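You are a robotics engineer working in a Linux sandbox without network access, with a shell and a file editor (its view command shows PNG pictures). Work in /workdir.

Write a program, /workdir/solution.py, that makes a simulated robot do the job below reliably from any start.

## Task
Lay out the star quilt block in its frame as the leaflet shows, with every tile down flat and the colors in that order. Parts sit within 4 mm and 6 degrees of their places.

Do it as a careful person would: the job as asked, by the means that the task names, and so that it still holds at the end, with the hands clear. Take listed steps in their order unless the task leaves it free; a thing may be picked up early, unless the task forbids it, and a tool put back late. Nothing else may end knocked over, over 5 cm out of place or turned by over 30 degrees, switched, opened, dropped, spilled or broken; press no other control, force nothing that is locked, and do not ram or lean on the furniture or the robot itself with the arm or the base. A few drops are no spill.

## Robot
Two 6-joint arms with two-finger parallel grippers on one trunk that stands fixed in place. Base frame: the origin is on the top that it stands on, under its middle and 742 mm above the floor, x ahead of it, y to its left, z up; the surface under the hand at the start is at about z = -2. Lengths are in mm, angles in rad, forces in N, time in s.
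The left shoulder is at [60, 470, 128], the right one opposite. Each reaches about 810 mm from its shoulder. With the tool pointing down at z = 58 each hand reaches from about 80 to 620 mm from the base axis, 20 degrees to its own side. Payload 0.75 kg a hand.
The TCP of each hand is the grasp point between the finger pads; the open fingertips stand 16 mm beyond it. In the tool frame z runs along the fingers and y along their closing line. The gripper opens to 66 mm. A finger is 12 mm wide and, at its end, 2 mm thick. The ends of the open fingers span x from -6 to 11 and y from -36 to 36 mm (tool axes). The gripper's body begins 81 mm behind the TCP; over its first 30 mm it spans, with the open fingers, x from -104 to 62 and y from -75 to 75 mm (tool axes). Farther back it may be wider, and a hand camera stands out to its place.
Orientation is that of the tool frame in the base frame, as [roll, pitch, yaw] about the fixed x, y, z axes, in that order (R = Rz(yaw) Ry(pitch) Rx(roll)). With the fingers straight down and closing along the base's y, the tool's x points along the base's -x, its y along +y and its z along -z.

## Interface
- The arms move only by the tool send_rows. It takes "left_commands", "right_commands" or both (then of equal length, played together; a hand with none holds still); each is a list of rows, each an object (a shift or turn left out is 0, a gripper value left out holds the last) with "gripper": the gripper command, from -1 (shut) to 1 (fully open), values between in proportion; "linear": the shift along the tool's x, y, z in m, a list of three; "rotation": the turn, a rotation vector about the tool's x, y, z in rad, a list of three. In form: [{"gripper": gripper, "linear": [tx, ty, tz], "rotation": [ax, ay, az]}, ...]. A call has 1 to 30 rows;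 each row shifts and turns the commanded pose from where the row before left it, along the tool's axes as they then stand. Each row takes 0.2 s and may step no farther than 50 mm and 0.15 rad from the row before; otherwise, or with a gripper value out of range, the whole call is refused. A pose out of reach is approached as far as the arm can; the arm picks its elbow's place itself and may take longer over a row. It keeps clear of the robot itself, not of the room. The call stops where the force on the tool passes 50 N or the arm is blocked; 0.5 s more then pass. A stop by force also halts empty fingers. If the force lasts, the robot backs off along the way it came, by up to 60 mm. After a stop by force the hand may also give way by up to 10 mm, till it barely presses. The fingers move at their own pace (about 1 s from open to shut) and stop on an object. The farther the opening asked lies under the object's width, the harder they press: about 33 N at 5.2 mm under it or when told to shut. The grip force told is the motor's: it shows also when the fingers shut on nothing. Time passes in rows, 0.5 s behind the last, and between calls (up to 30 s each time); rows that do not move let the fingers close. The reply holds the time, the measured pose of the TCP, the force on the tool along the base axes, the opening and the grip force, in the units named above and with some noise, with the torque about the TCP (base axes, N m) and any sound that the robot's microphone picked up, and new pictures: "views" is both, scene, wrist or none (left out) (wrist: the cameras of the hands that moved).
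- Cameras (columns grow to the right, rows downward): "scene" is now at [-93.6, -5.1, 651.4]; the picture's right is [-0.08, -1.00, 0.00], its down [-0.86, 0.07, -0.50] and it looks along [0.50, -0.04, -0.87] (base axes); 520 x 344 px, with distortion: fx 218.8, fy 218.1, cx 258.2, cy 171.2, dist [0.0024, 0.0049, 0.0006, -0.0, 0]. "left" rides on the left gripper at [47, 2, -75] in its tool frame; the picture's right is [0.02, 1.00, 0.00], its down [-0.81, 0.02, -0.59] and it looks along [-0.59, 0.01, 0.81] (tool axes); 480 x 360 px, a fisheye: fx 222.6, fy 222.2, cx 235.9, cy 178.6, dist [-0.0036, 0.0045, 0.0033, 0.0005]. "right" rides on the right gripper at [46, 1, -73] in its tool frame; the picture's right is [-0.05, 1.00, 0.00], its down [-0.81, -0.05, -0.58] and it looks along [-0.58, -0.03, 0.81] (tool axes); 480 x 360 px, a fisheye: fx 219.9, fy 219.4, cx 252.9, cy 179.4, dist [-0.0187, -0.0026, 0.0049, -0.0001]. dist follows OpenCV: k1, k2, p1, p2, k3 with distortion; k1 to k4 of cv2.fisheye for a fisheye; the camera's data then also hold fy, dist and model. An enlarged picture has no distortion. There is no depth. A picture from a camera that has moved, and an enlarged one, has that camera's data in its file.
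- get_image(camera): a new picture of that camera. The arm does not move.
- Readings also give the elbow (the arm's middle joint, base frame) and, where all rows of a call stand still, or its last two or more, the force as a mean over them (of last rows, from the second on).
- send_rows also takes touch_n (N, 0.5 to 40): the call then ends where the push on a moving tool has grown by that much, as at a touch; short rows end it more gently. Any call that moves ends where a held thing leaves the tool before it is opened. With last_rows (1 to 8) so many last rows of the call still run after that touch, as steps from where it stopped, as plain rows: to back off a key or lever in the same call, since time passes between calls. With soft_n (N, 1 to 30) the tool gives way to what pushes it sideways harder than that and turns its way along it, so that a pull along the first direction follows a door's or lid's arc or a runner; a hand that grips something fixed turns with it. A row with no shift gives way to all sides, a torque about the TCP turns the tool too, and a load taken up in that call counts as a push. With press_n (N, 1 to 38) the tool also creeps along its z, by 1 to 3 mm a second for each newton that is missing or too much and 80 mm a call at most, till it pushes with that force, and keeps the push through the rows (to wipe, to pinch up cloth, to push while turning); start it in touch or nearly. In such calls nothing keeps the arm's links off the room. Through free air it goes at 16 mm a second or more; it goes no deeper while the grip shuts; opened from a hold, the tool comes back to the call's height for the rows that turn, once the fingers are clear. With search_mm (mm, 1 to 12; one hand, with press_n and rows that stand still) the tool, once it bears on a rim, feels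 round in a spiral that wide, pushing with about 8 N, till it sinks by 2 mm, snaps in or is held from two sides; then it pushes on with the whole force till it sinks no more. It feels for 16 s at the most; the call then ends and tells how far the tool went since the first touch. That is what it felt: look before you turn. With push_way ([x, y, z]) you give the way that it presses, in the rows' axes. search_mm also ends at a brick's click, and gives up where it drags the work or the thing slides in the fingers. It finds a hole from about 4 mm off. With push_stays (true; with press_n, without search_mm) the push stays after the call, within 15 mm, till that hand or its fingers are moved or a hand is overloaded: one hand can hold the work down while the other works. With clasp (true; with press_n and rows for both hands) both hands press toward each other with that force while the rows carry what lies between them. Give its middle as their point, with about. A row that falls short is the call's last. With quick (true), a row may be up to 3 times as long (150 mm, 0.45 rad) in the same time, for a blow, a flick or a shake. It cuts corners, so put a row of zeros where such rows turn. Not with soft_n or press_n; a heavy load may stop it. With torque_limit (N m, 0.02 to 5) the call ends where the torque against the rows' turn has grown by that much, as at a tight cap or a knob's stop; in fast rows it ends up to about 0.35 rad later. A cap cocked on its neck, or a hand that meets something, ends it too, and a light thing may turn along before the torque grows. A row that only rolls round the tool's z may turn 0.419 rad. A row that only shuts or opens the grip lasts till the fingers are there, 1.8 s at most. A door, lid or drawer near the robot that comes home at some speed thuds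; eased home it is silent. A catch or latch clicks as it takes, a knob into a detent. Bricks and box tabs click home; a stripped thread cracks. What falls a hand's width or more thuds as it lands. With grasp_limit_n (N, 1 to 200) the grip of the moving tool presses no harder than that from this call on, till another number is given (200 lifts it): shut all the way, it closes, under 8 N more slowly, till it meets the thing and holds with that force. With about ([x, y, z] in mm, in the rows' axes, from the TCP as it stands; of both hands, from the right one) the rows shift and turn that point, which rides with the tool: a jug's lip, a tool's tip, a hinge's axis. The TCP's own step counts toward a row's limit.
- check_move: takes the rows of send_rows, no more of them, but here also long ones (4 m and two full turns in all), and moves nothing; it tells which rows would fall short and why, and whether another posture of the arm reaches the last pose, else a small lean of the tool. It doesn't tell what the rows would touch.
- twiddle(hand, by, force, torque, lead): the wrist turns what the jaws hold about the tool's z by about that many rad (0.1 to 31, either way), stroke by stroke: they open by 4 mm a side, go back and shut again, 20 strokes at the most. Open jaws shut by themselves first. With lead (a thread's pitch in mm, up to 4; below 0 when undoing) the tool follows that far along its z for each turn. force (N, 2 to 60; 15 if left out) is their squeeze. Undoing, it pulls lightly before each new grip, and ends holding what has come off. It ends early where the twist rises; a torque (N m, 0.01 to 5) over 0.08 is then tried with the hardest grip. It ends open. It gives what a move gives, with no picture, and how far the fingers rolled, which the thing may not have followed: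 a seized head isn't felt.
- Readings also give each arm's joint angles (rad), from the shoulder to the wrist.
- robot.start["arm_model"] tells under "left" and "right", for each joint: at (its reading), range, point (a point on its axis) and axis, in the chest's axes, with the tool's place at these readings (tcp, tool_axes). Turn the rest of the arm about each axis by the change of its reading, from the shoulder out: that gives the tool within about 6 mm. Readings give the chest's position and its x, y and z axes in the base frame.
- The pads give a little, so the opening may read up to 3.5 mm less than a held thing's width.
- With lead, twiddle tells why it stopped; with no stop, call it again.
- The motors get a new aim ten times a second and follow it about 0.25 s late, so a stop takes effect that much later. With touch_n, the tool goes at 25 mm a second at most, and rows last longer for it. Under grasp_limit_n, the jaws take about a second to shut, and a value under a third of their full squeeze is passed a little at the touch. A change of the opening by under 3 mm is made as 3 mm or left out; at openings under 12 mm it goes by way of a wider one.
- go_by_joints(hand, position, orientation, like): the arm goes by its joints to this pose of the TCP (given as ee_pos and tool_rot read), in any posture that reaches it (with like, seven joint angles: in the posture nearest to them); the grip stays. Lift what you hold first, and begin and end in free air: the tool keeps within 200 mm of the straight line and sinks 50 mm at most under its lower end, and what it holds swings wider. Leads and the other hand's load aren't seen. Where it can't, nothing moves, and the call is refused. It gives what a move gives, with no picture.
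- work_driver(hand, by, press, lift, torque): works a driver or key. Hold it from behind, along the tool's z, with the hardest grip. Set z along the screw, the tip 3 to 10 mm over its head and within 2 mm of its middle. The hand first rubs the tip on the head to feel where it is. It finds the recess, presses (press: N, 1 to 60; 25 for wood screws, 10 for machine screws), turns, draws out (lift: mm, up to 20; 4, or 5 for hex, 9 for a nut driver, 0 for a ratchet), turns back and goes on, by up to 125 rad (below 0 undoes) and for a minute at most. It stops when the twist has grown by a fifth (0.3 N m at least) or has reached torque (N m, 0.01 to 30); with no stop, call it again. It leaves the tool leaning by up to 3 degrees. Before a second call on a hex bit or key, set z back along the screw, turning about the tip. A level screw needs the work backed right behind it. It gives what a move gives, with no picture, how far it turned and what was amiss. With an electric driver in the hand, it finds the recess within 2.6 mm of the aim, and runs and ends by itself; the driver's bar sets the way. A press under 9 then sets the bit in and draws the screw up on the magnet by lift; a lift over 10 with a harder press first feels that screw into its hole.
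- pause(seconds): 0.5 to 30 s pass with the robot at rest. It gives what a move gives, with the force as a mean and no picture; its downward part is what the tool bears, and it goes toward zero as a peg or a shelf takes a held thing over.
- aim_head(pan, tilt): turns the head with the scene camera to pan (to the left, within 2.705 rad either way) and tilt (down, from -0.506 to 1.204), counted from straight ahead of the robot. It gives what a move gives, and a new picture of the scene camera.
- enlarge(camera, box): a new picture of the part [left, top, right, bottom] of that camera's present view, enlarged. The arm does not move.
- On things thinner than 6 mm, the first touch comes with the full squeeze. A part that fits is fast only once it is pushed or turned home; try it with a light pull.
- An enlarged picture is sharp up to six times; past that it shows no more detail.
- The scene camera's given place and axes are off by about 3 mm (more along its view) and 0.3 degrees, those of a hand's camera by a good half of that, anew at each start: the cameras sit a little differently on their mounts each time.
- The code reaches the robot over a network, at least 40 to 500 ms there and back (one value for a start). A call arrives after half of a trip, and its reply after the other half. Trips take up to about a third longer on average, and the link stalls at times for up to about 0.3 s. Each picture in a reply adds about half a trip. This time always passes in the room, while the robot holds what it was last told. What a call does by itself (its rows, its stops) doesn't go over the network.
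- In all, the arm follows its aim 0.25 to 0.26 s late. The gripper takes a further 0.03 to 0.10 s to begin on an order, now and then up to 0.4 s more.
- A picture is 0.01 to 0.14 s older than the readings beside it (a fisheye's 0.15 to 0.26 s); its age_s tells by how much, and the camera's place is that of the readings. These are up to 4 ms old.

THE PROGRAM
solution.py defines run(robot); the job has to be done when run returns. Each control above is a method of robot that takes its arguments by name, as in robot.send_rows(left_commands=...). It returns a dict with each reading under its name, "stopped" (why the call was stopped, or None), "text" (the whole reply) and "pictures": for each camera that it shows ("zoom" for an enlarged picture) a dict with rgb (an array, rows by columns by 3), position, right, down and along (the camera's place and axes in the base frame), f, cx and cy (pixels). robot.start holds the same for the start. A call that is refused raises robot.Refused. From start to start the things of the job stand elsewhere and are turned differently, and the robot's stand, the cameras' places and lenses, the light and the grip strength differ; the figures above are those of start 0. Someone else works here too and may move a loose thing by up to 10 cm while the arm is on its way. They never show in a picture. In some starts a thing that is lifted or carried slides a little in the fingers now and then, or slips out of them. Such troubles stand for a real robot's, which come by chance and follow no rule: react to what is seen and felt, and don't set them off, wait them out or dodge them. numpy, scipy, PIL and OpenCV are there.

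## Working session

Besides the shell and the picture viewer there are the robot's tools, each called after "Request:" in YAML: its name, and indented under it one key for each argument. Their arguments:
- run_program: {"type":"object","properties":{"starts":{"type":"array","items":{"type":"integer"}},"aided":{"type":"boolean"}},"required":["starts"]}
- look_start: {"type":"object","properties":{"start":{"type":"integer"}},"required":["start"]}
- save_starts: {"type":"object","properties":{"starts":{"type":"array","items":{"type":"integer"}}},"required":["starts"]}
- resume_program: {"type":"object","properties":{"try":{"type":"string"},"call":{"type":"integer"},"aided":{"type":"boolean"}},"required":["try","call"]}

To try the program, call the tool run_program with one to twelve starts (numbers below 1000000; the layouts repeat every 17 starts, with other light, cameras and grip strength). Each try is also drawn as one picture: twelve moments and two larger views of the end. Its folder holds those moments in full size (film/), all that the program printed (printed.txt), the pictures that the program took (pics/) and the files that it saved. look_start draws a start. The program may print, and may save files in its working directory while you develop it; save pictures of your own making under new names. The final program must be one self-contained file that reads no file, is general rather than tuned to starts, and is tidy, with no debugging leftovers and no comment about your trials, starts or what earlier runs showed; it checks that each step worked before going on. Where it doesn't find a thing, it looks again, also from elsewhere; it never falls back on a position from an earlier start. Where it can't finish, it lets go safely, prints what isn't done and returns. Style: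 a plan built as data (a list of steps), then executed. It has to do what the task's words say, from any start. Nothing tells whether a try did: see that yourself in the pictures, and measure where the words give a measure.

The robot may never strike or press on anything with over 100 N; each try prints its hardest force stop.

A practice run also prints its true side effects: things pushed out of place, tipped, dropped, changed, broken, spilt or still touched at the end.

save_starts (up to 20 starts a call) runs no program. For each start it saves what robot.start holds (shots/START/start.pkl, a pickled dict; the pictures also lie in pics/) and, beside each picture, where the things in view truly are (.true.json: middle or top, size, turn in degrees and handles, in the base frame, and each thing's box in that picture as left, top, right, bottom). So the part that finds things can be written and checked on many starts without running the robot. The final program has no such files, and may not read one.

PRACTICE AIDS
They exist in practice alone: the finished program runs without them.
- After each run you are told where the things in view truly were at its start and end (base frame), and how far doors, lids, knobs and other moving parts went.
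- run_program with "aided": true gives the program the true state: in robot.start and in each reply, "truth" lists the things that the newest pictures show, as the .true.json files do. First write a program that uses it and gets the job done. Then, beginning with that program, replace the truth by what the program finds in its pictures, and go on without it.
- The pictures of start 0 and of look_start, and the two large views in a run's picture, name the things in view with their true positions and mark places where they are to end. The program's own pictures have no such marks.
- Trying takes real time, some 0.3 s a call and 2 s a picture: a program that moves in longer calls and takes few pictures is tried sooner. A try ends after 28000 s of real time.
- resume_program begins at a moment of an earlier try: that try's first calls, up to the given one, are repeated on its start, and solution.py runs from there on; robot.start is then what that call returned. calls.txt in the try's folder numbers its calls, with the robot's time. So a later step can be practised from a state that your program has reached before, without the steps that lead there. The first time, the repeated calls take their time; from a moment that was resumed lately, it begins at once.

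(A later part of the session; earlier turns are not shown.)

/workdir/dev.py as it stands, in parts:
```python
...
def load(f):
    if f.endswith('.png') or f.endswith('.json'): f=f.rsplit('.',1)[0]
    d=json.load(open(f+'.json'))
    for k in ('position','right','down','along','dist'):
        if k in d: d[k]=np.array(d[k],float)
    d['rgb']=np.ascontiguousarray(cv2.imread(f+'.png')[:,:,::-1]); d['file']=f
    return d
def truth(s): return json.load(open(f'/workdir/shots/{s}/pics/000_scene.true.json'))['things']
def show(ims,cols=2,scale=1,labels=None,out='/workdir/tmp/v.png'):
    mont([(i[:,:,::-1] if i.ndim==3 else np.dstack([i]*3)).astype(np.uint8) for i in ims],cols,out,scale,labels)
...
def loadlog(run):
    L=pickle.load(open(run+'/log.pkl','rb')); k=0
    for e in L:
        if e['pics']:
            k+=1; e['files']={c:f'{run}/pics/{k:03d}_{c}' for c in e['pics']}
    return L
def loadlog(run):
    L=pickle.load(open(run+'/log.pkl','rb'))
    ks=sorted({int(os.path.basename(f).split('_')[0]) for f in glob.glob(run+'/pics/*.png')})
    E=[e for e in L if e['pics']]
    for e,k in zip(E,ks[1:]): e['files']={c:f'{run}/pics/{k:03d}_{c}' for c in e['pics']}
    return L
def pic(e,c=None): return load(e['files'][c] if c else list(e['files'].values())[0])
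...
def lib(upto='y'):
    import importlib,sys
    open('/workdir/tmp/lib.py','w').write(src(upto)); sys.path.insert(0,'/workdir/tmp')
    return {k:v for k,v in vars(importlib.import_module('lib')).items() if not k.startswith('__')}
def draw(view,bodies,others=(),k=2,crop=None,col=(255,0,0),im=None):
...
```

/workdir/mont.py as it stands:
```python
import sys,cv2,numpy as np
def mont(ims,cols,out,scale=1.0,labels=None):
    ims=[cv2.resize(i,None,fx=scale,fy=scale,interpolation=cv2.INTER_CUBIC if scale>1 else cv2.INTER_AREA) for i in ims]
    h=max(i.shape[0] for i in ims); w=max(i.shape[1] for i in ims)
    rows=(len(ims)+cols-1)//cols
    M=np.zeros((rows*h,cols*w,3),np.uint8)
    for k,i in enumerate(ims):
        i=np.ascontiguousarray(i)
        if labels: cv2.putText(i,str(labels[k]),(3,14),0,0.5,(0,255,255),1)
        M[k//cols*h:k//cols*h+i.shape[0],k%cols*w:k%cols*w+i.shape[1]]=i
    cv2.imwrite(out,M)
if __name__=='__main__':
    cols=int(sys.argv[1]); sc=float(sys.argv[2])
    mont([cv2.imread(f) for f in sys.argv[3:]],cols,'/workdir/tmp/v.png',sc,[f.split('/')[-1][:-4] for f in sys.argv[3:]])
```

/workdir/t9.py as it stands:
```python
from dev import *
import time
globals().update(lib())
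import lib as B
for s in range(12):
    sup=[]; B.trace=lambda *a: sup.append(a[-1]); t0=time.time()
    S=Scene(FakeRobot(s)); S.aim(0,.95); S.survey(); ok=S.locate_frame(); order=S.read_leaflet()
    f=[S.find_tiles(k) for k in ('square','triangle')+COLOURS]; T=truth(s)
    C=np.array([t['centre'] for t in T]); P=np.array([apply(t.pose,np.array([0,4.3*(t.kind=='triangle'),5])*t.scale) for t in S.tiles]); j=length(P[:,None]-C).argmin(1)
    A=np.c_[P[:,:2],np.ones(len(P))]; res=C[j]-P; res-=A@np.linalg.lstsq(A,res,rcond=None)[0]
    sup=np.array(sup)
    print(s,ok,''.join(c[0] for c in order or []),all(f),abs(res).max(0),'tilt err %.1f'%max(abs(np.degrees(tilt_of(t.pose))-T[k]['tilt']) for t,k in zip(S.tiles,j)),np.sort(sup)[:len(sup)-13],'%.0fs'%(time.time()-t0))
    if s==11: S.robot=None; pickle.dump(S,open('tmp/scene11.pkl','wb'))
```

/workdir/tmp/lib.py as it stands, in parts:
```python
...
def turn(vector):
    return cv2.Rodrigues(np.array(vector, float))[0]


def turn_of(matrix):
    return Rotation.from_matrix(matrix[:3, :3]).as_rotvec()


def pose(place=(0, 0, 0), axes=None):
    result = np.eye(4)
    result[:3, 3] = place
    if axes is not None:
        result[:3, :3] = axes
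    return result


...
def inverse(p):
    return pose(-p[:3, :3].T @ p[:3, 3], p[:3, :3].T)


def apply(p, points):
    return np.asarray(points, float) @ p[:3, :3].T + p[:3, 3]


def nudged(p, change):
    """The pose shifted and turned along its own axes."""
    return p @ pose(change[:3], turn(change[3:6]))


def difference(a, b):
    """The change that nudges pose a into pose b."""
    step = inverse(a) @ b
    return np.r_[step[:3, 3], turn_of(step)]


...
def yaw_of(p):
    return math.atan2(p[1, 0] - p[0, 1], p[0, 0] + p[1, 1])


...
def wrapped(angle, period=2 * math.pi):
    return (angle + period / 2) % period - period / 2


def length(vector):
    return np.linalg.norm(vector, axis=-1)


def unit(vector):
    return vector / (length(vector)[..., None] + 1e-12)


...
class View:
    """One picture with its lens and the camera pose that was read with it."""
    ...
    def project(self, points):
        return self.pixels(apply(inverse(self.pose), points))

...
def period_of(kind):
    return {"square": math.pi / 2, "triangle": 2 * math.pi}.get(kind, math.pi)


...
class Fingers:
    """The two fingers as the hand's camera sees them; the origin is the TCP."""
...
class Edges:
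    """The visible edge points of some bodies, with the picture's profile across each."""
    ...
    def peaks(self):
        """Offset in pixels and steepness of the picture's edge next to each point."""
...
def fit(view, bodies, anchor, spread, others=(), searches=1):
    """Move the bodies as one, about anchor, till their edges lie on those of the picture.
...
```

```bash
cd /workdir && cat > src/e_arm.py <<'E'


# ---------------------------------------------------------------- the arms

JOINTS = [0, 1, 3, 4, 5, 6]
DOWN = np.diag([-1.0, 1.0, -1.0])


class Chain:
    """The kinematics of one arm, as its motors read it."""

    def __init__(self, start, side):
        model = start["arm_model"][side]
        chest = pose(start["chest position"], Rotation.from_matrix(np.transpose(start["chest axes"])).as_matrix())
        self.zero = np.array(model["at"])[JOINTS]
        self.low, self.high = np.array(model["range"])[JOINTS].T
        self.points = apply(chest, np.array(model["point"])[JOINTS])
        self.axes = unit(np.array(model["axis"])[JOINTS]) @ chest[:3, :3].T
        self.tool = chest @ pose(model["tcp"], Rotation.from_matrix(np.transpose(model["tool_axes"])).as_matrix())

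    def forward(self, joints):
        """The tool's pose, and its shift and turn in the base frame per turn of each joint."""
        moved, points, axes = np.eye(4), [], []
        for point, axis, angle in zip(self.points, self.axes, joints - self.zero):
            points.append(apply(moved, point))
            axes.append(moved[:3, :3] @ axis)
            rotation = turn(axis * angle)
            moved = moved @ pose(point - rotation @ point, rotation)
        tool = moved @ self.tool
        return tool, np.vstack([np.cross(axes, tool[:3, 3] - points).T, np.transpose(axes)])

    def solve(self, target, joints):
        """Joint angles for the tool pose, found from nearby ones; None if there are none."""
        for _ in range(25):
            tool, jacobian = self.forward(joints)
            error = np.r_[target[:3, 3] - tool[:3, 3], turn_of(target @ inverse(tool))]
            if length(error[:3]) < 0.01 and length(error[3:]) < 1e-4:
                return joints
            step = np.linalg.lstsq(jacobian, error, rcond=1e-6)[0]
            joints = joints + step / max(1, abs(step).max() / 0.5)
        return None
E
cat > t12.py <<'E'
from dev import *
globals().update(lib())
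import lib as B
np.set_printoptions(precision=2,suppress=True,linewidth=190)
st=pickle.load(open('shots/11/start.pkl','rb'))
L=loadlog('runs/005_start11')
C={h:Chain(st,h) for h in ('left','right')}
for e in L:
    if 'left_ee_pos' not in e: continue
    h='left' if e['n']<=90 else 'right'
    if e['n']>79 and e['n']<91 or e['n']>101: continue
    q=np.array(e[h+'_joint angles'])[JOINTS]; T,J=C[h].forward(q)
    qc=C[h].solve(pose(*e['cmd'][h]),q)
    if e['n']<8 or e['n']>66 or e['n']%2: print(e['n'],e['tag'],abs(difference(T,tool(e,h))[:3]).max().round(1),np.degrees(q),np.degrees(q-qc) if qc is not None else None,np.array(e[h+'_ft_force']))
E
python3 t12.py; cat tmp/t9.txt
```

```text
1 park 0.3 [51.91 17.07 64.29  0.11 99.92 51.68] [-0.03  1.03 -1.57  0.08  1.81 -0.24] [ 0.   0.4 -0.6]
2 park 0.2 [  0.4  -14.9   95.91  -0.11 100.32   0.29] [ 0.46  1.32 -1.29 -0.11  1.27  0.37] [ 2.2 -0.5 -0.2]
3 head 0.4 [  0.4  -14.9   95.91   0.   100.32   0.17] [ 0.46  1.32 -1.29  0.    1.27  0.25] [ 2.5 -1.1 -0.3]
5 a 0.9 [ 55.58  53.23  25.78   0.11 102.39  55.41] [-0.17  1.19 -1.79  0.08  1.98 -0.32] [0.5 0.5 1.7]
6 a 0.5 [55.69 51.68 40.28  0.11 90.53 55.41] [-0.05  1.61 -0.64  0.08  1.5  -0.31] [  8.7 -12.5  -1.1]
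7 still 0.8 [55.69 51.62 40.39  0.11 90.18 55.41] [-0.05  1.55 -0.53  0.08  1.15 -0.31] [  8.8 -12.4   0.3]
9 step0 0.8 [55.69 51.62 40.39  0.11 90.18 55.41] [ 0.03  1.34 -0.12  0.08  0.96 -0.23] [ 6.  -8.2 -0.9]
11 step0 0.5 [55.69 51.68 40.28  0.11 90.53 55.41] [ 0.11  1.18  0.18  0.08  1.11 -0.15] [-2.5  3.7 -2. ]
13 step0 0.5 [55.69 51.62 40.28  0.11 90.53 55.41] [ 0.2   0.9   0.6   0.08  0.91 -0.07] [-1.6  2.2 -1.6]
15 step0 0.3 [55.69 51.68 39.88  0.11 90.81 55.41] [0.28 0.73 0.62 0.08 1.   0.02] [-1.   0.9 -1. ]
17 step0 0.3 [55.69 51.68 39.88  0.11 90.81 55.41] [ 0.2   0.96  0.2   0.08  1.2  -0.07] [-1.3  1.6 -1. ]
19 step0 0.5 [55.69 51.62 39.88  0.11 90.41 55.41] [ 0.11  1.12 -0.22  0.08  1.   -0.15] [ 7.3 -9.5  0.8]
21 step0 0.5 [55.69 51.62 39.88  0.11 90.41 55.41] [ 0.03  1.34 -0.64  0.08  1.19 -0.23] [ 4.5 -8.9  0.8]
23 step0 0.5 [55.69 51.62 40.22  0.11 90.3  55.41] [-0.05  1.55 -0.7   0.08  1.27 -0.31] [  7.9 -11.5   0.2]
25 step0 0.6 [55.69 51.62 40.51  0.11 90.18 55.41] [-0.14  1.76 -0.81  0.08  1.34 -0.4 ] [  8.8 -13.1   0.3]
27 step0 0.5 [55.69 51.22 41.48  0.11 89.73 55.52] [-0.22  1.57 -0.23  0.08  1.07 -0.37] [  8.3 -12.6   0.1]
29 step1 0.5 [55.69 50.82 42.28  0.11 89.32 55.52] [-0.16  1.47 -0.    0.08  0.94 -0.31] [  8.1 -12.3  -0.4]
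31 step1 0.3 [55.69 50.59 42.51  0.11 89.32 55.52] [-0.11  1.54 -0.34  0.08  1.2  -0.25] [  8.3 -12.   -0.8]
33 step1 0.4 [55.69 50.31 43.2   0.11 88.81 55.52] [-0.05  1.55 -0.2   0.08  0.95 -0.2 ] [  7.3 -12.2  -0.2]
35 step1 0.3 [55.69 50.02 43.72  0.11 88.58 55.52] [ 0.01  1.55 -0.23  0.08  0.97 -0.14] [  7.6 -10.8  -0.1]
37 step1 0.4 [55.69 50.02 43.72  0.11 88.92 55.52] [-0.05  1.26  0.32  0.08  1.06 -0.2 ] [-0.4  1.  -1.7]
39 step1 0.5 [55.69 50.08 43.32  0.11 89.21 55.52] [-0.11  1.03  0.47  0.08  1.09 -0.25] [-2.5  3.5 -3.3]
41 step1 0.6 [55.69 50.08 42.63  0.11 89.38 55.52] [-0.16  0.73  0.34  0.08  1.   -0.31] [-4.8  6.3 -2.6]
43 step1 0.4 [55.69 50.08 41.88  0.11 89.78 55.52] [-0.22  0.43  0.17  0.08  1.13 -0.37] [-5.1  8.8 -1.4]
45 step1 0.5 [55.69 50.08 41.83  0.11 89.78 55.52] [-0.28  0.12  0.7   0.08  0.85 -0.42] [-5.8  9.1 -0.7]
47 step1 0.5 [55.81 50.19 41.02  0.11 90.13 55.58] [-0.22 -0.08  0.49  0.08  0.91 -0.42] [-6.2 10.2 -1.2]
49 step2 0.5 [55.92 50.31 40.68  0.11 90.41 55.69] [-0.1   0.04  0.33  0.08  1.01 -0.31] [-2.8  5.1 -0.1]
51 step2 0.6 [55.92 50.31 40.51  0.11 90.58 55.69] [-0.1   0.04  0.34  0.08  1.   -0.31] [-6.8 10.5 -0.5]
53 step2 0.8 [55.92 50.31 40.39  0.11 90.7  55.69] [-0.1   0.04  0.41  0.08  0.92 -0.31] [-4.   5.6  0.3]
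55 step2 0.6 [55.92 50.31 40.39  0.11 90.81 55.69] [-0.1   0.04  0.6   0.08  0.85 -0.31] [-6.9  8.9 -1.6]
57 step2 0.6 [55.92 50.31 40.39  0.11 90.81 55.69] [-0.1   0.04  0.41  0.08  1.04 -0.31] [-5.4  8.7 -0.1]
59 step2 0.7 [55.92 50.31 40.39  0.11 90.7  55.69] [-0.1   0.04  0.23  0.08  1.11 -0.31] [-3.1  4.9 -1.1]
61 step2 0.8 [55.92 50.31 40.39  0.11 90.58 55.69] [-0.1   0.04  0.04  0.08  1.19 -0.31] [-2.6  6.6  0.8]
63 step2 0.6 [55.92 50.31 40.39  0.11 90.53 55.69] [-0.1   0.03 -0.14  0.08  1.32 -0.31] [-4.1  6.9 -0.8]
65 step2 0.7 [55.92 50.31 40.39  0.11 90.13 55.69] [-0.1   0.03 -0.32  0.08  1.1  -0.31] [1.1 0.4 1.5]
67 step2 0.5 [55.92 50.31 40.51  0.11 89.9  55.69] [-0.1   0.02 -0.38  0.08  1.06 -0.31] [ 2.2 -1.9  1.9]
68 yaw 0.8 [ 56.72  60.91  18.51   0.11 102.22  56.38] [-0.12  0.83 -1.12  0.08  1.9  -0.45] [-4.8  7.6 -0.1]
69 yaw 0.8 [ 56.72  61.42  17.88   0.   101.99  11.52] [-0.13  1.32 -1.7  -0.01  1.63  0.52] [ 1.4 -3.3  0.3]
70 yaw 0.6 [ 56.72  61.82  18.51   0.   101.7  -34.49] [-0.14  1.78 -1.19  0.03  1.41  0.35] [ 5.1 -6.8  0.2]
71 yaw 0.7 [ 56.72  61.19  19.82   0.11 101.13 -80.39] [-0.14  1.25 -0.07  0.16  0.96  0.29] [ 5.2 -7.2  0.3]
72 yaw 0.6 [ 56.72  61.02  20.11   0.   100.9  -35.29] [-0.14  0.98  0.42  0.03  0.6  -0.45] [ 4.6 -7.2 -1.3]
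73 yaw 0.3 [ 56.72  61.82  17.3    0.   102.9   56.38] [-0.12  1.76 -2.34 -0.04  2.59 -0.45] [-2.9  5.2 -0.3]
74 yaw 0.5 [ 56.72  62.11  17.7    0.11 102.39 102.22] [-0.12  2.14 -2.12  0.07  2.21 -0.45] [ 1.5 -0.8 -0.8]
75 yaw 0.6 [ 56.72  61.82  17.19   0.17 102.62 148.11] [-0.12  1.94 -2.82  0.15  2.55 -0.39] [-0.8  0.9 -0.8]
76 yaw 0.4 [ 56.72  62.8   17.19   0.11 102.39  57.01] [-0.12  2.72 -2.44  0.08  2.07  0.18] [ 4.3 -6.8 -1.1]
77 pos 0.7 [57.98 31.91 73.51  0.17 76.78 18.51] [-0.26  1.42 -0.78  0.16  1.52  0.39] [ 5.  -7.6 -0.1]
78 pos 0.8 [47.38 51.68 35.98  0.   93.62  7.28] [ 0.27 -0.33  0.67 -0.    0.91  0.29] [-8.6  9.  -1.1]
79 pos 0.9 [ 48.41  62.22  15.93   0.   103.3    7.91] None [-4.1  5.2  0.2]
91 yaw 0.6 [54.89 44.81 48.99 -0.17 87.49 54.32] [ 0.28  0.2  -0.25 -0.21  1.3  -0.22] [-5.6 -9.  -1.1]
92 yaw 0.2 [54.89 45.21 48.47  0.   87.78  8.82] [ 0.28  0.59 -0.73 -0.01  1.56  0.12] [-1.8 -2.4  0.2]
93 yaw 0.1 [ 54.89  45.21  48.87   0.    87.61 -37.13] [ 0.27  0.58 -0.32  0.03  1.39 -0.  ] [-6.1 -7.  -1. ]
94 yaw 0.4 [ 54.89  45.21  48.82  -0.11  87.49 -82.91] [ 0.27  0.59 -0.39 -0.07  1.31  0.05] [ 0.  -0.1  0.8]
95 yaw 0.1 [ 54.89  45.21  48.87   0.    87.49 -37.87] [ 0.27  0.58 -0.32  0.03  1.27 -0.75] [-1.1 -1.2 -1.1]
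96 yaw 0.5 [54.89 45.21 49.27  0.17 87.38 53.92] [ 0.28  0.6   0.04  0.13  1.19 -0.62] [-0.7 -0.7 -0.4]
97 yaw 0.2 [54.89 45.21 48.99  0.11 87.72 99.81] [ 0.28  0.62 -0.28  0.07  1.59 -0.56] [-4.6 -8.5 -1.8]
98 yaw 0.3 [ 54.89  45.21  49.27  -0.11  87.2  145.82] [ 0.27  0.63 -0.01 -0.14  1.11 -0.4 ] [-2.8 -4.4 -1.7]
99 yaw 0.3 [54.89 45.21 48.82  0.11 87.38 54.89] [ 0.28  0.6  -0.42  0.08  1.19  0.35] [-0.5 -0.3 -0.7]
100 pos 0.3 [63.31 57.41 25.21  0.17 98.78 23.32] [-0.15  0.37 -0.4   0.16  1.38  0.04] [ -5.6 -10.4  -2.2]
101 pos 0.6 [ 62.68  61.08  17.82   0.   101.87  22.17] None [0.  1.4 1.2]
```

```bash
cd /workdir && cat tmp/t9.txt; cat > t13.py <<'E'
from dev import *
globals().update(lib())
import lib as B
np.set_printoptions(precision=2,suppress=True,linewidth=190)
st=pickle.load(open('shots/11/start.pkl','rb'))
S=pickle.load(open('tmp/scene11.pkl','rb'))
L=loadlog('runs/005_start11')
C={h:Chain(st,h) for h in ('left','right')}
out=[]; corr=np.eye(4)
for e in L:
    if not e['pics'] or e['pics'][0] not in C: continue
    h=e['pics'][0]; v=View(pic(e)); T=tool(e,h)
    if e['n']==91: corr=np.eye(4)
    q=C[h].solve(T,np.array(e[h+'_joint angles'])[JOINTS])
    mount=inverse(T)@v.pose
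    best=None
    for c in (corr,np.eye(4)):
        W=T@c; v.pose=W@mount
        r=fit(v,[S.frame]+S.tiles,nudged(W,(0,0,-100,0,0,0)),(7,7,7,.04,.04,.04),[Fingers(e[h+'_opening'],W)],3)
        W=inverse(r.motion)@W; v.pose=W@mount
        r=fit(v,[S.frame]+S.tiles,W,(3,3,3,.02,.02,.02),[Fingers(e[h+'_opening'],W)],0)
        W=inverse(r.motion)@W
        if best is None or r.support>best[0].support: best=r,W
        if r.support>.6: break
    r,W=best
    if r.support>.5: corr=inverse(T)@W
    out.append(dict(e,h=h,W=W,T=T,q=q,sup=r.support,mount=mount))
    print(e['n'],e['tag'],'%.2f %3d'%(r.support,r.count),np.degrees(q),T[:3,3].round(1),(W-T)[:3,3].round(1),np.degrees(turn_of(W@inverse(T))))
pickle.dump(out,open('tmp/w11.pkl','wb'))
E
python3 t13.py
```

```text
5 a 0.72 496 [ 55.66  52.85  26.39   0.06 102.16  55.43] [378.8   3.1 118.1] [-1.7  0.2 -3.7] [-0.51  2.16  0.77]
6 a 0.73 245 [55.67 51.52 40.69  0.09 90.26 55.41] [377.6   4.5  57. ] [-0.8 -3.3  1.9] [-0.12  2.42  1.01]
7 still 0.80 246 [55.65 51.42 40.88  0.14 89.99 55.4 ] [377.8   4.2  56.9] [ 2.7 -1.7 -6.4] [-0.72  3.21  0.91]
9 step0 0.81 248 [55.65 51.42 40.88  0.14 89.99 55.4 ] [377.8   4.2  56.9] [ 2.9 -1.5 -6.6] [-0.84  3.14  0.79]
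11 step0 0.70 218 [55.69 51.47 40.69  0.05 90.28 55.43] [377.6   4.5  57.5] [-2.1 -3.2 -5.3] [-0.    2.24  1.04]
13 step0 0.71 225 [55.66 51.53 40.53  0.14 90.43 55.4 ] [377.5   4.5  57.7] [-1.7 -3.2 -4.7] [-0.02  2.33  1.09]
15 step0 0.84 268 [55.65 51.52 40.12  0.14 90.65 55.4 ] [378.    3.9  59.9] [ 2.6 -1.4 -6.5] [-0.93  2.93  0.54]
17 step0 0.84 269 [55.67 51.48 40.2   0.1  90.58 55.42] [378.    3.9  59.9] [ 2.5 -1.5 -6.4] [-0.91  2.91  0.62]
19 step0 0.85 268 [55.69 51.38 40.41  0.07 90.1  55.44] [378.5   3.   59.7] [ 2.5 -1.  -6.5] [-0.82  3.05  0.6 ]
21 step0 0.83 263 [55.69 51.38 40.41  0.07 90.1  55.44] [378.5   3.   59.7] [ 2.5 -1.6 -6.4] [-0.87  2.97  0.68]
23 step0 0.82 256 [55.63 51.56 40.39  0.16 90.21 55.38] [378.4   3.6  58.1] [ 2.8 -1.4 -6.7] [-0.9   3.03  0.69]
25 step0 0.82 250 [55.64 51.5  40.79  0.11 90.05 55.39] [378.    4.3  56.6] [ 2.7 -1.4 -6.4] [-0.89  3.02  0.66]
27 step0 0.82 247 [55.67 50.97 41.86  0.11 89.5  55.48] [376.9   5.3  56.3] [ 3.9 -1.7 -6.4] [-0.95  3.05  0.7 ]
29 step1 0.77 182 [55.7  50.52 42.76  0.11 89.06 55.5 ] [376.    6.2  56.1] [10.  -1.6 -6. ] [-0.82  3.22  0.95]
31 step1 0.71 214 [55.7  50.42 42.77  0.11 89.15 55.5 ] [375.9   6.4  57. ] [-2.5 -3.1 -5.1] [-0.02  2.2   0.97]
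33 step1 0.70 214 [55.69 50.16 43.46  0.11 88.72 55.49] [375.5   7.1  56. ] [-2.  -3.2 -4.4] [-0.05  2.32  1.08]
35 step1 0.72 217 [55.69 49.95 43.83  0.11 88.55 55.49] [375.2   7.6  56.1] [-2.3 -3.2 -5. ] [-0.04  2.24  1.  ]
37 step1 0.70 209 [55.68 49.83 44.09  0.08 88.67 55.54] [374.6   8.7  56. ] [-2.7 -2.8 -4.8] [-0.08  2.16  0.91]
39 step1 0.72 224 [55.71 49.98 43.41  0.02 89.1  55.57] [375.1   7.9  58.1] [-2.5 -2.9 -5.1] [-0.02  2.23  0.9 ]
41 step1 0.73 240 [55.68 49.9  42.94  0.07 89.26 55.55] [375.9   6.9  61.3] [-2.  -2.6 -5. ] [-0.03  2.33  1.02]
43 step1 0.73 252 [55.67 49.83 42.33  0.11 89.48 55.54] [376.8   5.6  65.1] [-2.  -2.6 -5.1] [-0.02  2.36  1.06]
45 step1 0.74 256 [55.67 49.87 42.15  0.11 89.61 55.54] [376.9   5.5  65.6] [-1.8 -2.8 -4.9] [-0.05  2.33  1.08]
47 step1 0.74 279 [55.8  50.1  41.23  0.07 90.08 55.67] [376.8   3.6  68.2] [-1.2 -2.6 -4.8] [-0.09  2.29  1.13]
49 step2 0.74 291 [55.85 50.13 40.92  0.13 90.26 55.73] [376.4   2.8  69.5] [-1.  -2.7 -4.6] [-0.11  2.28  1.08]
51 step2 0.74 292 [55.87 50.22 40.69  0.07 90.49 55.75] [376.4   2.9  69.8] [-1.1 -2.9 -4.5] [-0.11  2.27  1.08]
53 step2 0.74 290 [55.83 50.22 40.58  0.16 90.67 55.71] [376.3   3.1  70.4] [-1.2 -3.1 -4.8] [-0.12  2.32  1.1 ]
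55 step2 0.74 293 [55.84 50.19 40.62  0.13 90.69 55.72] [376.2   3.3  70.4] [-1.6 -3.  -4.9] [-0.15  2.26  1.1 ]
57 step2 0.74 291 [55.84 50.19 40.62  0.13 90.69 55.72] [376.2   3.3  70.4] [-4.9 -2.9 -6.1] [-0.13  2.19  1.18]
59 step2 0.74 290 [55.86 50.18 40.64  0.07 90.57 55.74] [376.4   3.   70.4] [-1.3 -3.  -4.9] [-0.1  2.3  1.1]
61 step2 0.74 290 [55.84 50.14 40.72  0.13 90.44 55.72] [376.5   2.8  70.4] [-1.2 -3.1 -4.8] [-0.13  2.26  1.07]
63 step2 0.74 289 [55.89 50.2  40.65  0.04 90.38 55.77] [376.6   2.4  70.1] [-1.2 -2.8 -4.5] [-0.12  2.31  1.11]
65 step2 0.73 289 [55.88 50.25 40.55  0.06 90.11 55.76] [377.4   1.4  70.2] [-1.2 -2.6 -4.7] [-0.12  2.29  1.13]
67 step2 0.72 286 [55.83 50.22 40.66  0.19 89.84 55.71] [377.7   0.9  69.9] [-1.2 -2.9 -4.6] [-0.1   2.23  1.17]
68 yaw 0.75 342 [ 56.65  60.25  19.78   0.09 101.58  56.43] [378.8 -14.9  77.5] [ 0.3 -2.9 -5.3] [-0.3   2.07  0.73]
69 yaw 0.82 402 [ 56.64  60.45  19.84   0.05 100.97  11.56] [380.  -16.3  75.1] [ 4.6  2.  -7.4] [-1.56  2.51  0.04]
70 yaw 0.74 488 [ 56.65  61.48  19.11   0.04 101.43 -34.42] [379.5 -15.8  68.4] [ 7.5  2.4 -7.4] [-1.48  2.81  0.01]
71 yaw 0.86 401 [ 56.66  60.69  20.77   0.13 100.63 -80.43] [378.7 -15.3  67.9] [ 8.9  1.4 -1.7] [-1.41  2.28  0.15]
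72 yaw 0.75 503 [ 56.69  60.57  20.93   0.01 100.52 -35.26] [378.9 -15.3  68.3] [ 7.9  2.3 -0.9] [-1.75  2.59 -0.18]
73 yaw 0.86 377 [ 56.72  60.85  19.18  -0.02 101.85  56.47] [378.6 -15.1  74.5] [ 3.8 -1.9 -7.2] [-0.92  2.8   0.02]
74 yaw 0.90 347 [ 56.68  61.54  18.75   0.1  101.83 102.21] [378.8 -15.5  69.7] [ 4.  -2.8 -7.2] [-1.64  2.46 -0.04]
75 yaw 0.80 387 [ 56.68  61.37  18.09   0.16 102.2  148.12] [378.9 -16.1  74.8] [ 6.5 -4.1 -7.2] [-1.55  2.38 -0.03]
76 yaw 0.87 303 [ 56.74  62.05  18.73   0.02 101.58  57.07] [378.8 -16.   64.5] [ 7.9 -2.  -6.3] [-1.02  2.72  0.02]
77 pos 0.75 462 [58.02 31.83 73.62  0.25 76.81 18.53] [319.2  53.5  72. ] [-2.9  2.4 -6.6] [-0.61  1.55  1.46]
78 pos 0.61 279 [47.35 51.56 36.35  0.08 93.44  7.31] [444.3  52.3  79.1] [-2.9  4.2 -3.4] [-2.34  0.    0.53]
79 pos 0.58 231 [ 48.35  61.2   17.79   0.1  102.37   7.92] [446.4  35.   78. ] [-2.2  7.7 -0.9] [-3.06 -2.5   0.26]
80 pos 0.76 483 [59.3  34.85 68.73  0.09 78.54 18.76] [317.6  35.7  70.1] [-0.5  2.2 -7.8] [-0.6   1.86  1.45]
81 pos 0.69 544 [55.17 19.42 77.18  0.03 84.98 14.94] [316.4 101.5 157. ] [-4.1  0.4 -4.1] [-0.76  2.19  1.86]
82 pos 0.84 482 [ 33.28  -3.62 121.92  -0.06  62.83  -7.03] [311.9 304.8  89.2] [-6.6  1.7 -0.5] [-2.25  1.84  2.03]
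83 pos 0.83 189 [ 15.07 -16.2  133.68  -0.06  63.23 -25.24] [289.5 408.2  94.5] [-6.7  0.2 -1. ] [-2.81  1.04  1.96]
84 pos 0.85  93 [  8.53 -33.39 146.03   0.06  67.64 -31.83] [219.2 445.7  96. ] [-6.4 -1.6 -2.7] [-3.22  0.79  1.77]
85 pos 0.84  87 [ -9.59   5.55 110.18   0.01  65.42 -50.04] [410.1 528.7  90.9] [-3.   2.4 -0.1] [-2.85 -0.09  1.81]
86 pos 0.90 106 [ -1.49  30.46  72.72   0.02  78.12 -41.83] [551.3 482.3  88.3] [-2.7  4.9  0.6] [-3.19  0.04  1.17]
87 pos 0.73 184 [ 74.04 -18.82 136.05   0.07  63.54  33.78] [121.7 254.6  94.2] [-5.5  6.4 -7.8] [-0.42  2.85  1.84]
88 shut 0.85 142 [ 47.32 -26.27 136.37   0.01  71.29  46.63] [194.3 324.5 120.6] [-9.5 -0.6 -1.2] [-1.92  2.96  1.53]
91 yaw 0.68 388 [54.9  44.86 49.   -0.19 87.46 54.28] [376.2 -21.9  78.8] [-2.7 -2.8 -1.8] [2.17 1.59 2.9 ]
92 yaw 0.90 433 [54.9  45.15 48.6   0.01 87.68  8.79] [375.8 -21.   78.1] [ 1.  -6.7 -1.6] [2.51 2.12 2.19]
93 yaw 0.81 401 [ 54.89  45.23  48.81  -0.02  87.66 -37.05] [375.5 -21.8  76.3] [ 4.8 -7.2 -2.1] [2.45 2.19 2.14]
94 yaw 0.83 458 [ 54.89  45.19  48.77  -0.1   87.47 -82.88] [376.1 -21.3  76.8] [ 7.2 -4.7 -2.2] [2.24 1.98 2.09]
95 yaw 0.81 403 [ 54.91  45.19  48.87  -0.06  87.47 -37.83] [375.7 -21.4  76.3] [ 4.8 -7.3 -2.1] [2.43 2.13 2.17]
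96 yaw 0.68 374 [54.88 45.26 49.1   0.25 87.42 53.89] [374.7 -21.6  74.5] [-2.4 -2.3 -1.6] [2.06 1.64 2.82]
97 yaw 0.84 447 [54.9  45.24 48.88  0.02 87.77 99.74] [375.  -22.3  75.8] [-0.3 -0.8 -1.6] [2.67 2.12 2.13]
98 yaw 0.72 464 [ 54.89  45.26  49.11  -0.07  87.32 145.74] [375.7 -22.1  74.4] [ 3.   1.  -1.8] [2.7  2.12 2.09]
99 yaw 0.69 376 [54.91 45.16 48.85  0.05 87.39 54.98] [375.7 -20.9  76.7] [-1.2 -2.3 -2.1] [1.98 1.99 2.44]
100 pos 0.70 334 [63.3  57.52 25.07  0.21 98.87 23.23] [319.  46.  78.] [ 1.2 -7.8  1.2] [3.07 3.43 3.04]
101 pos 0.71 347 [ 62.74  61.64  16.8    0.02 102.46  22.13] [327.2  48.1  78.5] [ 0.2 -6.   5.1] [3.33 3.72 3.21]
102 pos 0.69 451 [54.62 26.68 82.27  0.07 72.85 14.1 ] [329.4 -90.7  72.3] [ 0.3 -5.6 -0.3] [1.61 2.27 1.5 ]
103 pos 0.71 300 [ 69.93  15.   100.08  -0.07  66.52  29.05] [198.1 -93.4  75.6] [-6.7 -4.1  1.4] [0.66 2.52 0.86]
104 pos 0.61 483 [72.6  22.95 71.36 -0.01 86.82 31.81] [199.9 -24.6 158.8] [-7.9 -5.9  6.4] [1.91 2.83 2.19]
105 pos 0.70 250 [ 64.93  -1.2  118.75  -0.03  63.59  24.27] [ 193.8 -184.7   90.8] [-7.2 -5.5  4.7] [1.04 2.95 0.99]
106 pos 0.72 357 [ 58.24 -21.06 137.78  -0.07  63.77  17.6 ] [ 172.9 -288.4   94.8] [-7.8 -6.   4.4] [1.66 2.73 1.09]
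107 pos 0.64 196 [ 73.94 -35.8  147.1    0.01  68.89  33.26] [ 102.  -324.5   97.5] [-9.1 -7.   9.4] [1.42 4.37 1.1 ]
108 pos 0.82 372 [ 14.51 -15.6  133.12   0.02  63.56 -26.16] [ 291.3 -410.3   94.7] [-2.3 -7.3  2.8] [2.64 0.24 1.19]
109 pos 0.74 414 [ 16.33  11.16 102.12   0.06  67.8  -24.47] [ 432.6 -360.9   92.6] [-1.2 -7.5  3. ] [2.43 0.24 1.19]
110 pos 0.66 174 [ 99.83   2.82 113.34  -0.02  64.74  59.06] [   2.1 -134.8   92.8] [-8.2 -9.8  0.7] [0.56 2.67 0.16]
111 shut 0.68 253 [ 86.02 -12.64 124.37  -0.25  68.85  84.81] [  79.7 -201.9  123. ] [-13.4  -6.2   6.6] [1.05 2.89 1.37]
```

```bash
cd /workdir && cat tmp/t9.txt; cat > t14.py <<'E'
from dev import *
import sys
globals().update(lib())
S=pickle.load(open('tmp/scene11.pkl','rb')); O={e['n']:e for e in pickle.load(open('tmp/w11.pkl','rb'))}
ims=[]
for n in map(int,sys.argv[1:]):
    e=O[n]; v=View(pic(e)); v.pose=e['W']@e['mount']
    ims.append(draw(v,[S.frame]+S.tiles,[Fingers(e[e['h']+'_opening'],e['W'])],k=1.6)[:400])
show(ims,2,1,sys.argv[1:])
E
python3 t14.py 9 11 91 92
```

```text
(no output)
```

View /workdir/tmp/v.png

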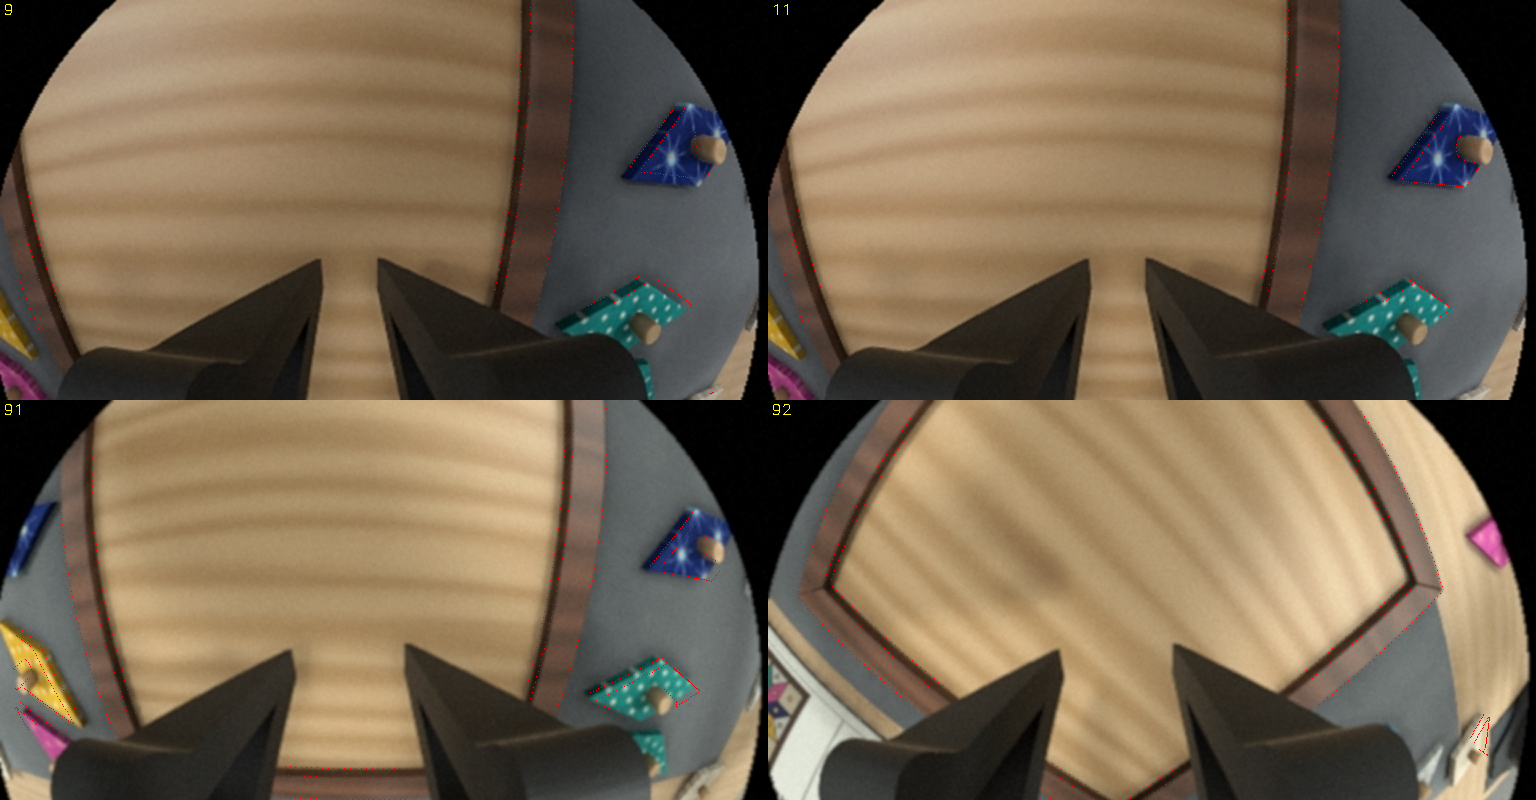

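```bash
cd /workdir && cat tmp/t9.txt; cat > t15.py <<'E'
from dev import *
import sys
globals().update(lib())
S=pickle.load(open('tmp/scene11.pkl','rb')); O={e['n']:e for e in pickle.load(open('tmp/w11.pkl','rb'))}
T=truth(11); print([ (t['name'],t.get('centre'),t.get('size'),t.get('yaw')) for t in T if 'tile' not in t['name']][:6]); print(T[0])
C=np.array([t['centre'] for t in T]); P=np.array([apply(t.pose,np.array([0,4.3*(t.kind=='triangle'),5])*t.scale) for t in S.tiles]); j=length(P[:,None]-C).argmin(1)
A=np.c_[P[:,:2]-S.frame.pose[:2,3],np.ones(len(P))]; print(np.linalg.lstsq(A,C[j]-P,rcond=None)[0].T.round(4).tolist())
print(S.frame.scale,S.frame.pose[:3,3],np.degrees(yaw_of(S.frame.pose)),np.degrees(turn_of(S.mount)))
for t,k,p in zip(S.tiles,j,P): print(t.kind,p,C[k]-p,np.degrees(wrapped(np.radians(T[k]['yaw'])-yaw_of(t.pose),period_of(t.kind))).round(1))
print({k:v for k,v in pic(O[91]).items() if k!='rgb'})
E
python3 t15.py
```

```text
[]
{'name': 'diamond tile', 'centre': [303.0, -239.0, 20.0], 'size': [113.0, 47.0, 25.0], 'yaw': 101.0, 'tilt': 0, 'foot_top_z': [7.0, 32.0], 'box': [310, 151, 347, 166]}
[[-0.0106, 0.0043, 0.8924], [-0.0053, -0.0106, 3.6386], [0.0011, -0.0, 2.2903]]
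1.0281901454664935 [357.48 -43.68   6.2 ] -0.8165174733671551 [-0.18 -0.38  0.27]
square [ 492.19 -450.22   17.65] [-2.19  7.22  2.35] -0.4
square [ 275.89 -456.62   17.65] [0.11 8.62 2.35] -0.3
square [215.71 321.78  16.74] [4.29 0.22 2.26] 0.2
square [555.68 358.54  13.32] [ 0.32 -1.54  2.68] -0.1
triangle [288.36 285.28  17.65] [2.64 0.72 2.35] -0.1
triangle [ 325.83 -423.82   17.65] [-0.83  7.82  2.35] -0.7
triangle [413.82 409.53  10.99] [ 2.18 -1.53  2.01] -1.2
triangle [ 406.49 -486.72   12.72] [-1.49  7.72  2.28] 1.7
navy [ 302.53 -245.47   17.65] [0.47 6.47 2.35] -0.3
navy [314.3  180.76  17.65] [2.7  1.24 2.35] -0.3
pink [117.89 123.59   8.15] [4.11 3.41 1.85] -0.4
pink [ 473.28 -262.61   17.65] [-1.28  5.61  2.35] 0.0
teal [477.25 192.36  17.65] [0.75 0.64 2.35] -0.1
teal [416.99 165.1   17.65] [1.01 0.9  2.35] -0.2
yellow [ 395.96 -249.39   17.65] [0.04 5.39 2.35] -0.2
yellow [  86.93 -178.34    8.15] [3.07 6.34 1.85] 0.0
{'position': array([322.9, -11. , 152.8]), 'right': array([ 0.03,  1.  , -0.01]), 'down': array([ 0.85, -0.02,  0.53]), 'along': array([ 0.53, -0.02, -0.85]), 'f': 226.8, 'cx': 234.6, 'cy': 174.9, 'fy': 226.3, 'dist': array([-0.03, -0.02,  0.  , -0.  ]), 'model': 'fisheye', 'age_s': 0.203, 'file': 'runs/005_start11/pics/109_right'}
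```

```bash
cd /workdir && cat tmp/t9.txt; cat > t16.py <<'E'
from dev import *
import sys,copy
globals().update(lib())
np.set_printoptions(precision=3)
S=pickle.load(open('tmp/scene11.pkl','rb')); O={e['n']:e for e in pickle.load(open('tmp/w11.pkl','rb'))}
for ns in ([5,9,47]+list(range(68,78))+list(range(80,89)),range(91,112)):
    V=[]
    for n in ns:
        e=O[n]; v=View(pic(e)); v.pose=e['W']@e['mount']; V.append((v,e))
    v0=copy.copy(V[0][0]); K=np.zeros(6); sd=np.array([5,.5,5,5,.02,.01])
    def setk(v,K): v.focal=v0.focal+K[0]+np.array([K[1],-K[1]]); v.centre=v0.centre+K[2:4]; v.dist=v0.dist+np.r_[K[4:6],0,0]
    for it in range(8):
        H=np.diag(1/sd**2); g=-K/sd**2; sup=[]
        for v,e in V:
            setk(v,K); W=v.pose@inverse(e['mount']); F=Fingers(e[e['h']+'_opening'],W)
            r=fit(v,[S.frame]+S.tiles,W,(3,3,3,.02,.02,.02),[F],1); v.pose=inverse(r.motion)@v.pose; sup.append(r.support)
            W=v.pose@inverse(e['mount']); F.pose=W
            E=Edges(v,[S.frame]+S.tiles,[S.frame,F]+S.tiles); off,sl=E.peaks(); w=E.weights*sl**2/(sl**2+.04**2)/(1+(off/1.5)**2)**2
            Jp=E.jacobian(W)[:,:6]; Jk=[]
            for i in range(6):
                setk(v,K+np.eye(6)[i]*sd[i]*.01); Jk.append(((v.project(E.points)-E.pixels)*E.normals).sum(1)/sd[i]/.01)
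            setk(v,K); Jk=np.array(Jk).T
            A=Jp.T@(Jp*w[:,None])+np.diag(1/np.array([5,5,5,.03,.03,.03])**2); Bm=Jp.T@(Jk*w[:,None]); 
            H+=Jk.T@(Jk*w[:,None])-Bm.T@np.linalg.solve(A,Bm); g+=Jk.T@(w*off)-Bm.T@np.linalg.solve(A,Jp.T@(w*off))
        K=K+1.3*np.linalg.solve(H,g)
        print(it,K,np.mean(sup).round(3),np.min(sup).round(2))
    print(v0.focal,v0.centre,v0.dist,np.sqrt(np.diag(np.linalg.inv(H))))
E
python3 t16.py; cat tmp/t9.txt
```

```text
0 [-1.881  0.316  0.121  0.548 -0.005  0.005] 0.806 0.69
1 [-1.834  0.377 -0.045  0.684 -0.011  0.008] 0.808 0.7
2 [-2.297  0.459 -0.114  0.778 -0.013  0.009] 0.778 0.22Traceback (most recent call last):
  File "/workdir/t16.py", line 18, in <module>
    E=Edges(v,[S.frame]+S.tiles,[S.frame,F]+S.tiles); off,sl=E.peaks(); w=E.weights*sl**2/(sl**2+.04**2)/(1+(off/1.5)**2)**2
                                                             ~~~~~~~^^
  File "/workdir/tmp/lib.py", line 415, in peaks
    values = self.profiles(offsets, 1.0)
  File "/workdir/tmp/lib.py", line 393, in profiles
    grid = self.pixels[:, None] + self.normals[:, None] * offsets[:, None]
           ^^^^^^^^^^^
AttributeError: 'Edges' object has no attribute 'pixels'
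```

```bash
cd /workdir && pgrep -af t9; sed -i 's/\[F\],1); v.pose=inverse(r.motion)@v.pose; sup.append(r.support)/[F],1); r0=fit(v,[S.frame]+S.tiles,W,(3,3,3,.02,.02,.02),[F],0); r=r if r.count>r0.count else r0; v.pose=inverse(r.motion)@v.pose; sup.append(r.support)/' t16.py && sed -i 's/v.pose=inverse(r.motion)@v.pose;/v.pose=inverse(r.motion)@v.pose; v.pose[:3,:3]=turn(turn_of(v.pose));/' t16.py && (OMP_NUM_THREADS=1 python3 -u t9.py > tmp/t9.txt & OMP_NUM_THREADS=1 python3 t16.py; wait; cat tmp/t9.txt)
```

```text
0 [-1.89   0.302  0.164  0.472 -0.004  0.005] 0.808 0.69
1 [-2.036  0.358  0.037  0.061 -0.008  0.006] 0.806 0.66
2 [-3.05   0.428  0.194 -0.283 -0.009  0.009] 0.811 0.69
3 [-3.322  0.447  0.173 -0.396 -0.009  0.008] 0.814 0.7
4 [-3.518  0.462  0.128 -0.361 -0.008  0.008] 0.814 0.71
5 [-3.552  0.461  0.105 -0.335 -0.007  0.007] 0.814 0.71
6 [-3.498  0.456  0.147 -0.336 -0.008  0.008] 0.815 0.71
7 [-3.5    0.456  0.12  -0.321 -0.008  0.007] 0.815 0.71
[210.5 210.1] [233.  177.1] [0.003 0.006 0.002 0.   ] [0.7   0.071 0.381 0.305 0.004 0.002]
0 [-0.514  0.271 -0.324  0.501 -0.007  0.005] 0.734 0.64
1 [-1.347  0.384 -0.632  0.876 -0.008  0.005] 0.739 0.64
2 [-2.033  0.495 -1.113  1.345 -0.01   0.007] 0.74 0.63
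3 [-2.486  0.544 -1.498  1.603 -0.01   0.007] 0.742 0.63
4 [-3.018  0.586 -1.467  1.814 -0.009  0.007] 0.742 0.62
5 [-3.233  0.614 -1.504  1.905 -0.01   0.008] 0.743 0.62
6 [-3.408  0.63  -1.523  1.939 -0.01   0.008] 0.743 0.62
7 [-3.435  0.628 -1.498  1.958 -0.01   0.008] 0.743 0.62
[226.8 226.3] [234.1 174.4] [-0.028 -0.017  0.004 -0.001] [0.664 0.08  0.306 0.255 0.003 0.002]
0 True npty True [0.41 0.52 0.31] tilt err 1.4 [0.47 0.75 0.75] 14s
1 True npty True [0.41 0.56 0.61] tilt err 0.6 [0.21 0.63 0.69 0.81] 17s
2 True npty True [0.6  0.69 0.31] tilt err 1.7 [0.2  0.54 0.66 0.7 ] 13s
3 True npty True [1.07 0.64 0.44] tilt err 2.0 [0.25 0.69 0.7  0.72] 14s
4 True npty True [0.78 0.95 1.41] tilt err 0.9 [0.7  0.77 0.77] 11s
5 True npty True [0.76 0.65 0.44] tilt err 0.1 [0.18 0.62 0.65 0.73] 11s
6 True npty True [0.64 0.51 0.52] tilt err 0.9 [0.56 0.72 0.81] 11s
7 True npty True [0.58 0.6  0.4 ] tilt err 0.9 [0.57 0.59 0.73] 12s
8 True npty True [0.55 0.47 0.48] tilt err 1.4 [0.66 0.79 0.82] 10s
9 True npty True [1.44 1.   1.06] tilt err 1.4 [0.13 0.13 0.24 0.48 0.67 0.73 0.76] 13s
10 True npty True [0.58 0.71 0.39] tilt err 0.0 [0.14 0.14 0.53 0.53 0.67] 12s
11 True npty True [0.44 0.4  0.34] tilt err 0.4 [0.77 0.78 0.79] 10s
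```

```bash
cd /workdir && kill 2129; cat >> t16.py <<'E'
    for v,e in V: e['W']=v.pose@inverse(e['mount']); e['K']=(v.focal,v.centre,v.dist)
    for v,e in V: print(e['n'],(e['W']-e['T'])[:3,3].round(1),np.degrees(turn_of(e['W']@inverse(e['T']))).round(2))
ims=[draw(v,[S.frame]+S.tiles,[Fingers(e[e['h']+'_opening'],e['W'])],k=3)[:760] for v,e in V if e['n'] in(91,)]
show(ims,1)
E
sed -i 's/for ns in (.*/for ns in (range(91,112),):/' t16.py; export OMP_NUM_THREADS=1; python3 t16.py | tail -22
```

```text
[226.8 226.3] [234.1 174.4] [-0.028 -0.017  0.004 -0.001] [0.664 0.08  0.307 0.255 0.003 0.002]
91 [ 1.3 -3.6 -4.3] [1.88 1.68 2.47]
92 [ 3.9 -4.  -4.3] [2.19 1.73 1.85]
93 [ 5.7 -4.4 -4.3] [2.72 1.97 2.03]
94 [ 5.4 -1.  -4.6] [2.38 1.82 1.83]
95 [ 5.6 -4.6 -4.3] [2.72 1.9  2.07]
96 [ 1.4 -3.4 -4. ] [1.9  1.67 2.46]
97 [ 1.8 -3.5 -4.2] [2.37 2.29 1.98]
98 [ 2.8 -2.1 -4. ] [2.57 2.6  2.28]
99 [ 0.9 -3.3 -4. ] [1.9  1.64 2.47]
100 [ 3.3 -5.8 -1.8] [2.77 2.84 2.68]
101 [ 2.1 -4.   2.2] [3.04 3.07 2.84]
102 [ 3.  -4.4 -2.9] [1.39 2.02 1.23]
103 [-3.1 -3.6 -0.8] [0.48 2.68 0.99]
104 [-2.9 -2.1  1.5] [1.48 2.63 1.95]
105 [-3.6 -3.4  2. ] [0.62 2.84 0.81]
106 [-4.2 -3.5  1.8] [1.27 2.69 0.92]
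107 [-4.8 -5.6  7.1] [1.22 4.61 1.12]
108 [ 0.1 -5.4  0.2] [ 2.17 -0.4   1.04]
109 [ 2.7 -7.   0.8] [ 2.91 -0.04  0.91]
110 [-6.3 -4.8  0.7] [-0.43  2.68 -0.58]
111 [-9.3 -5.8  3.8] [0.37 3.05 0.74]bash: kill: (2129) - No such process
```

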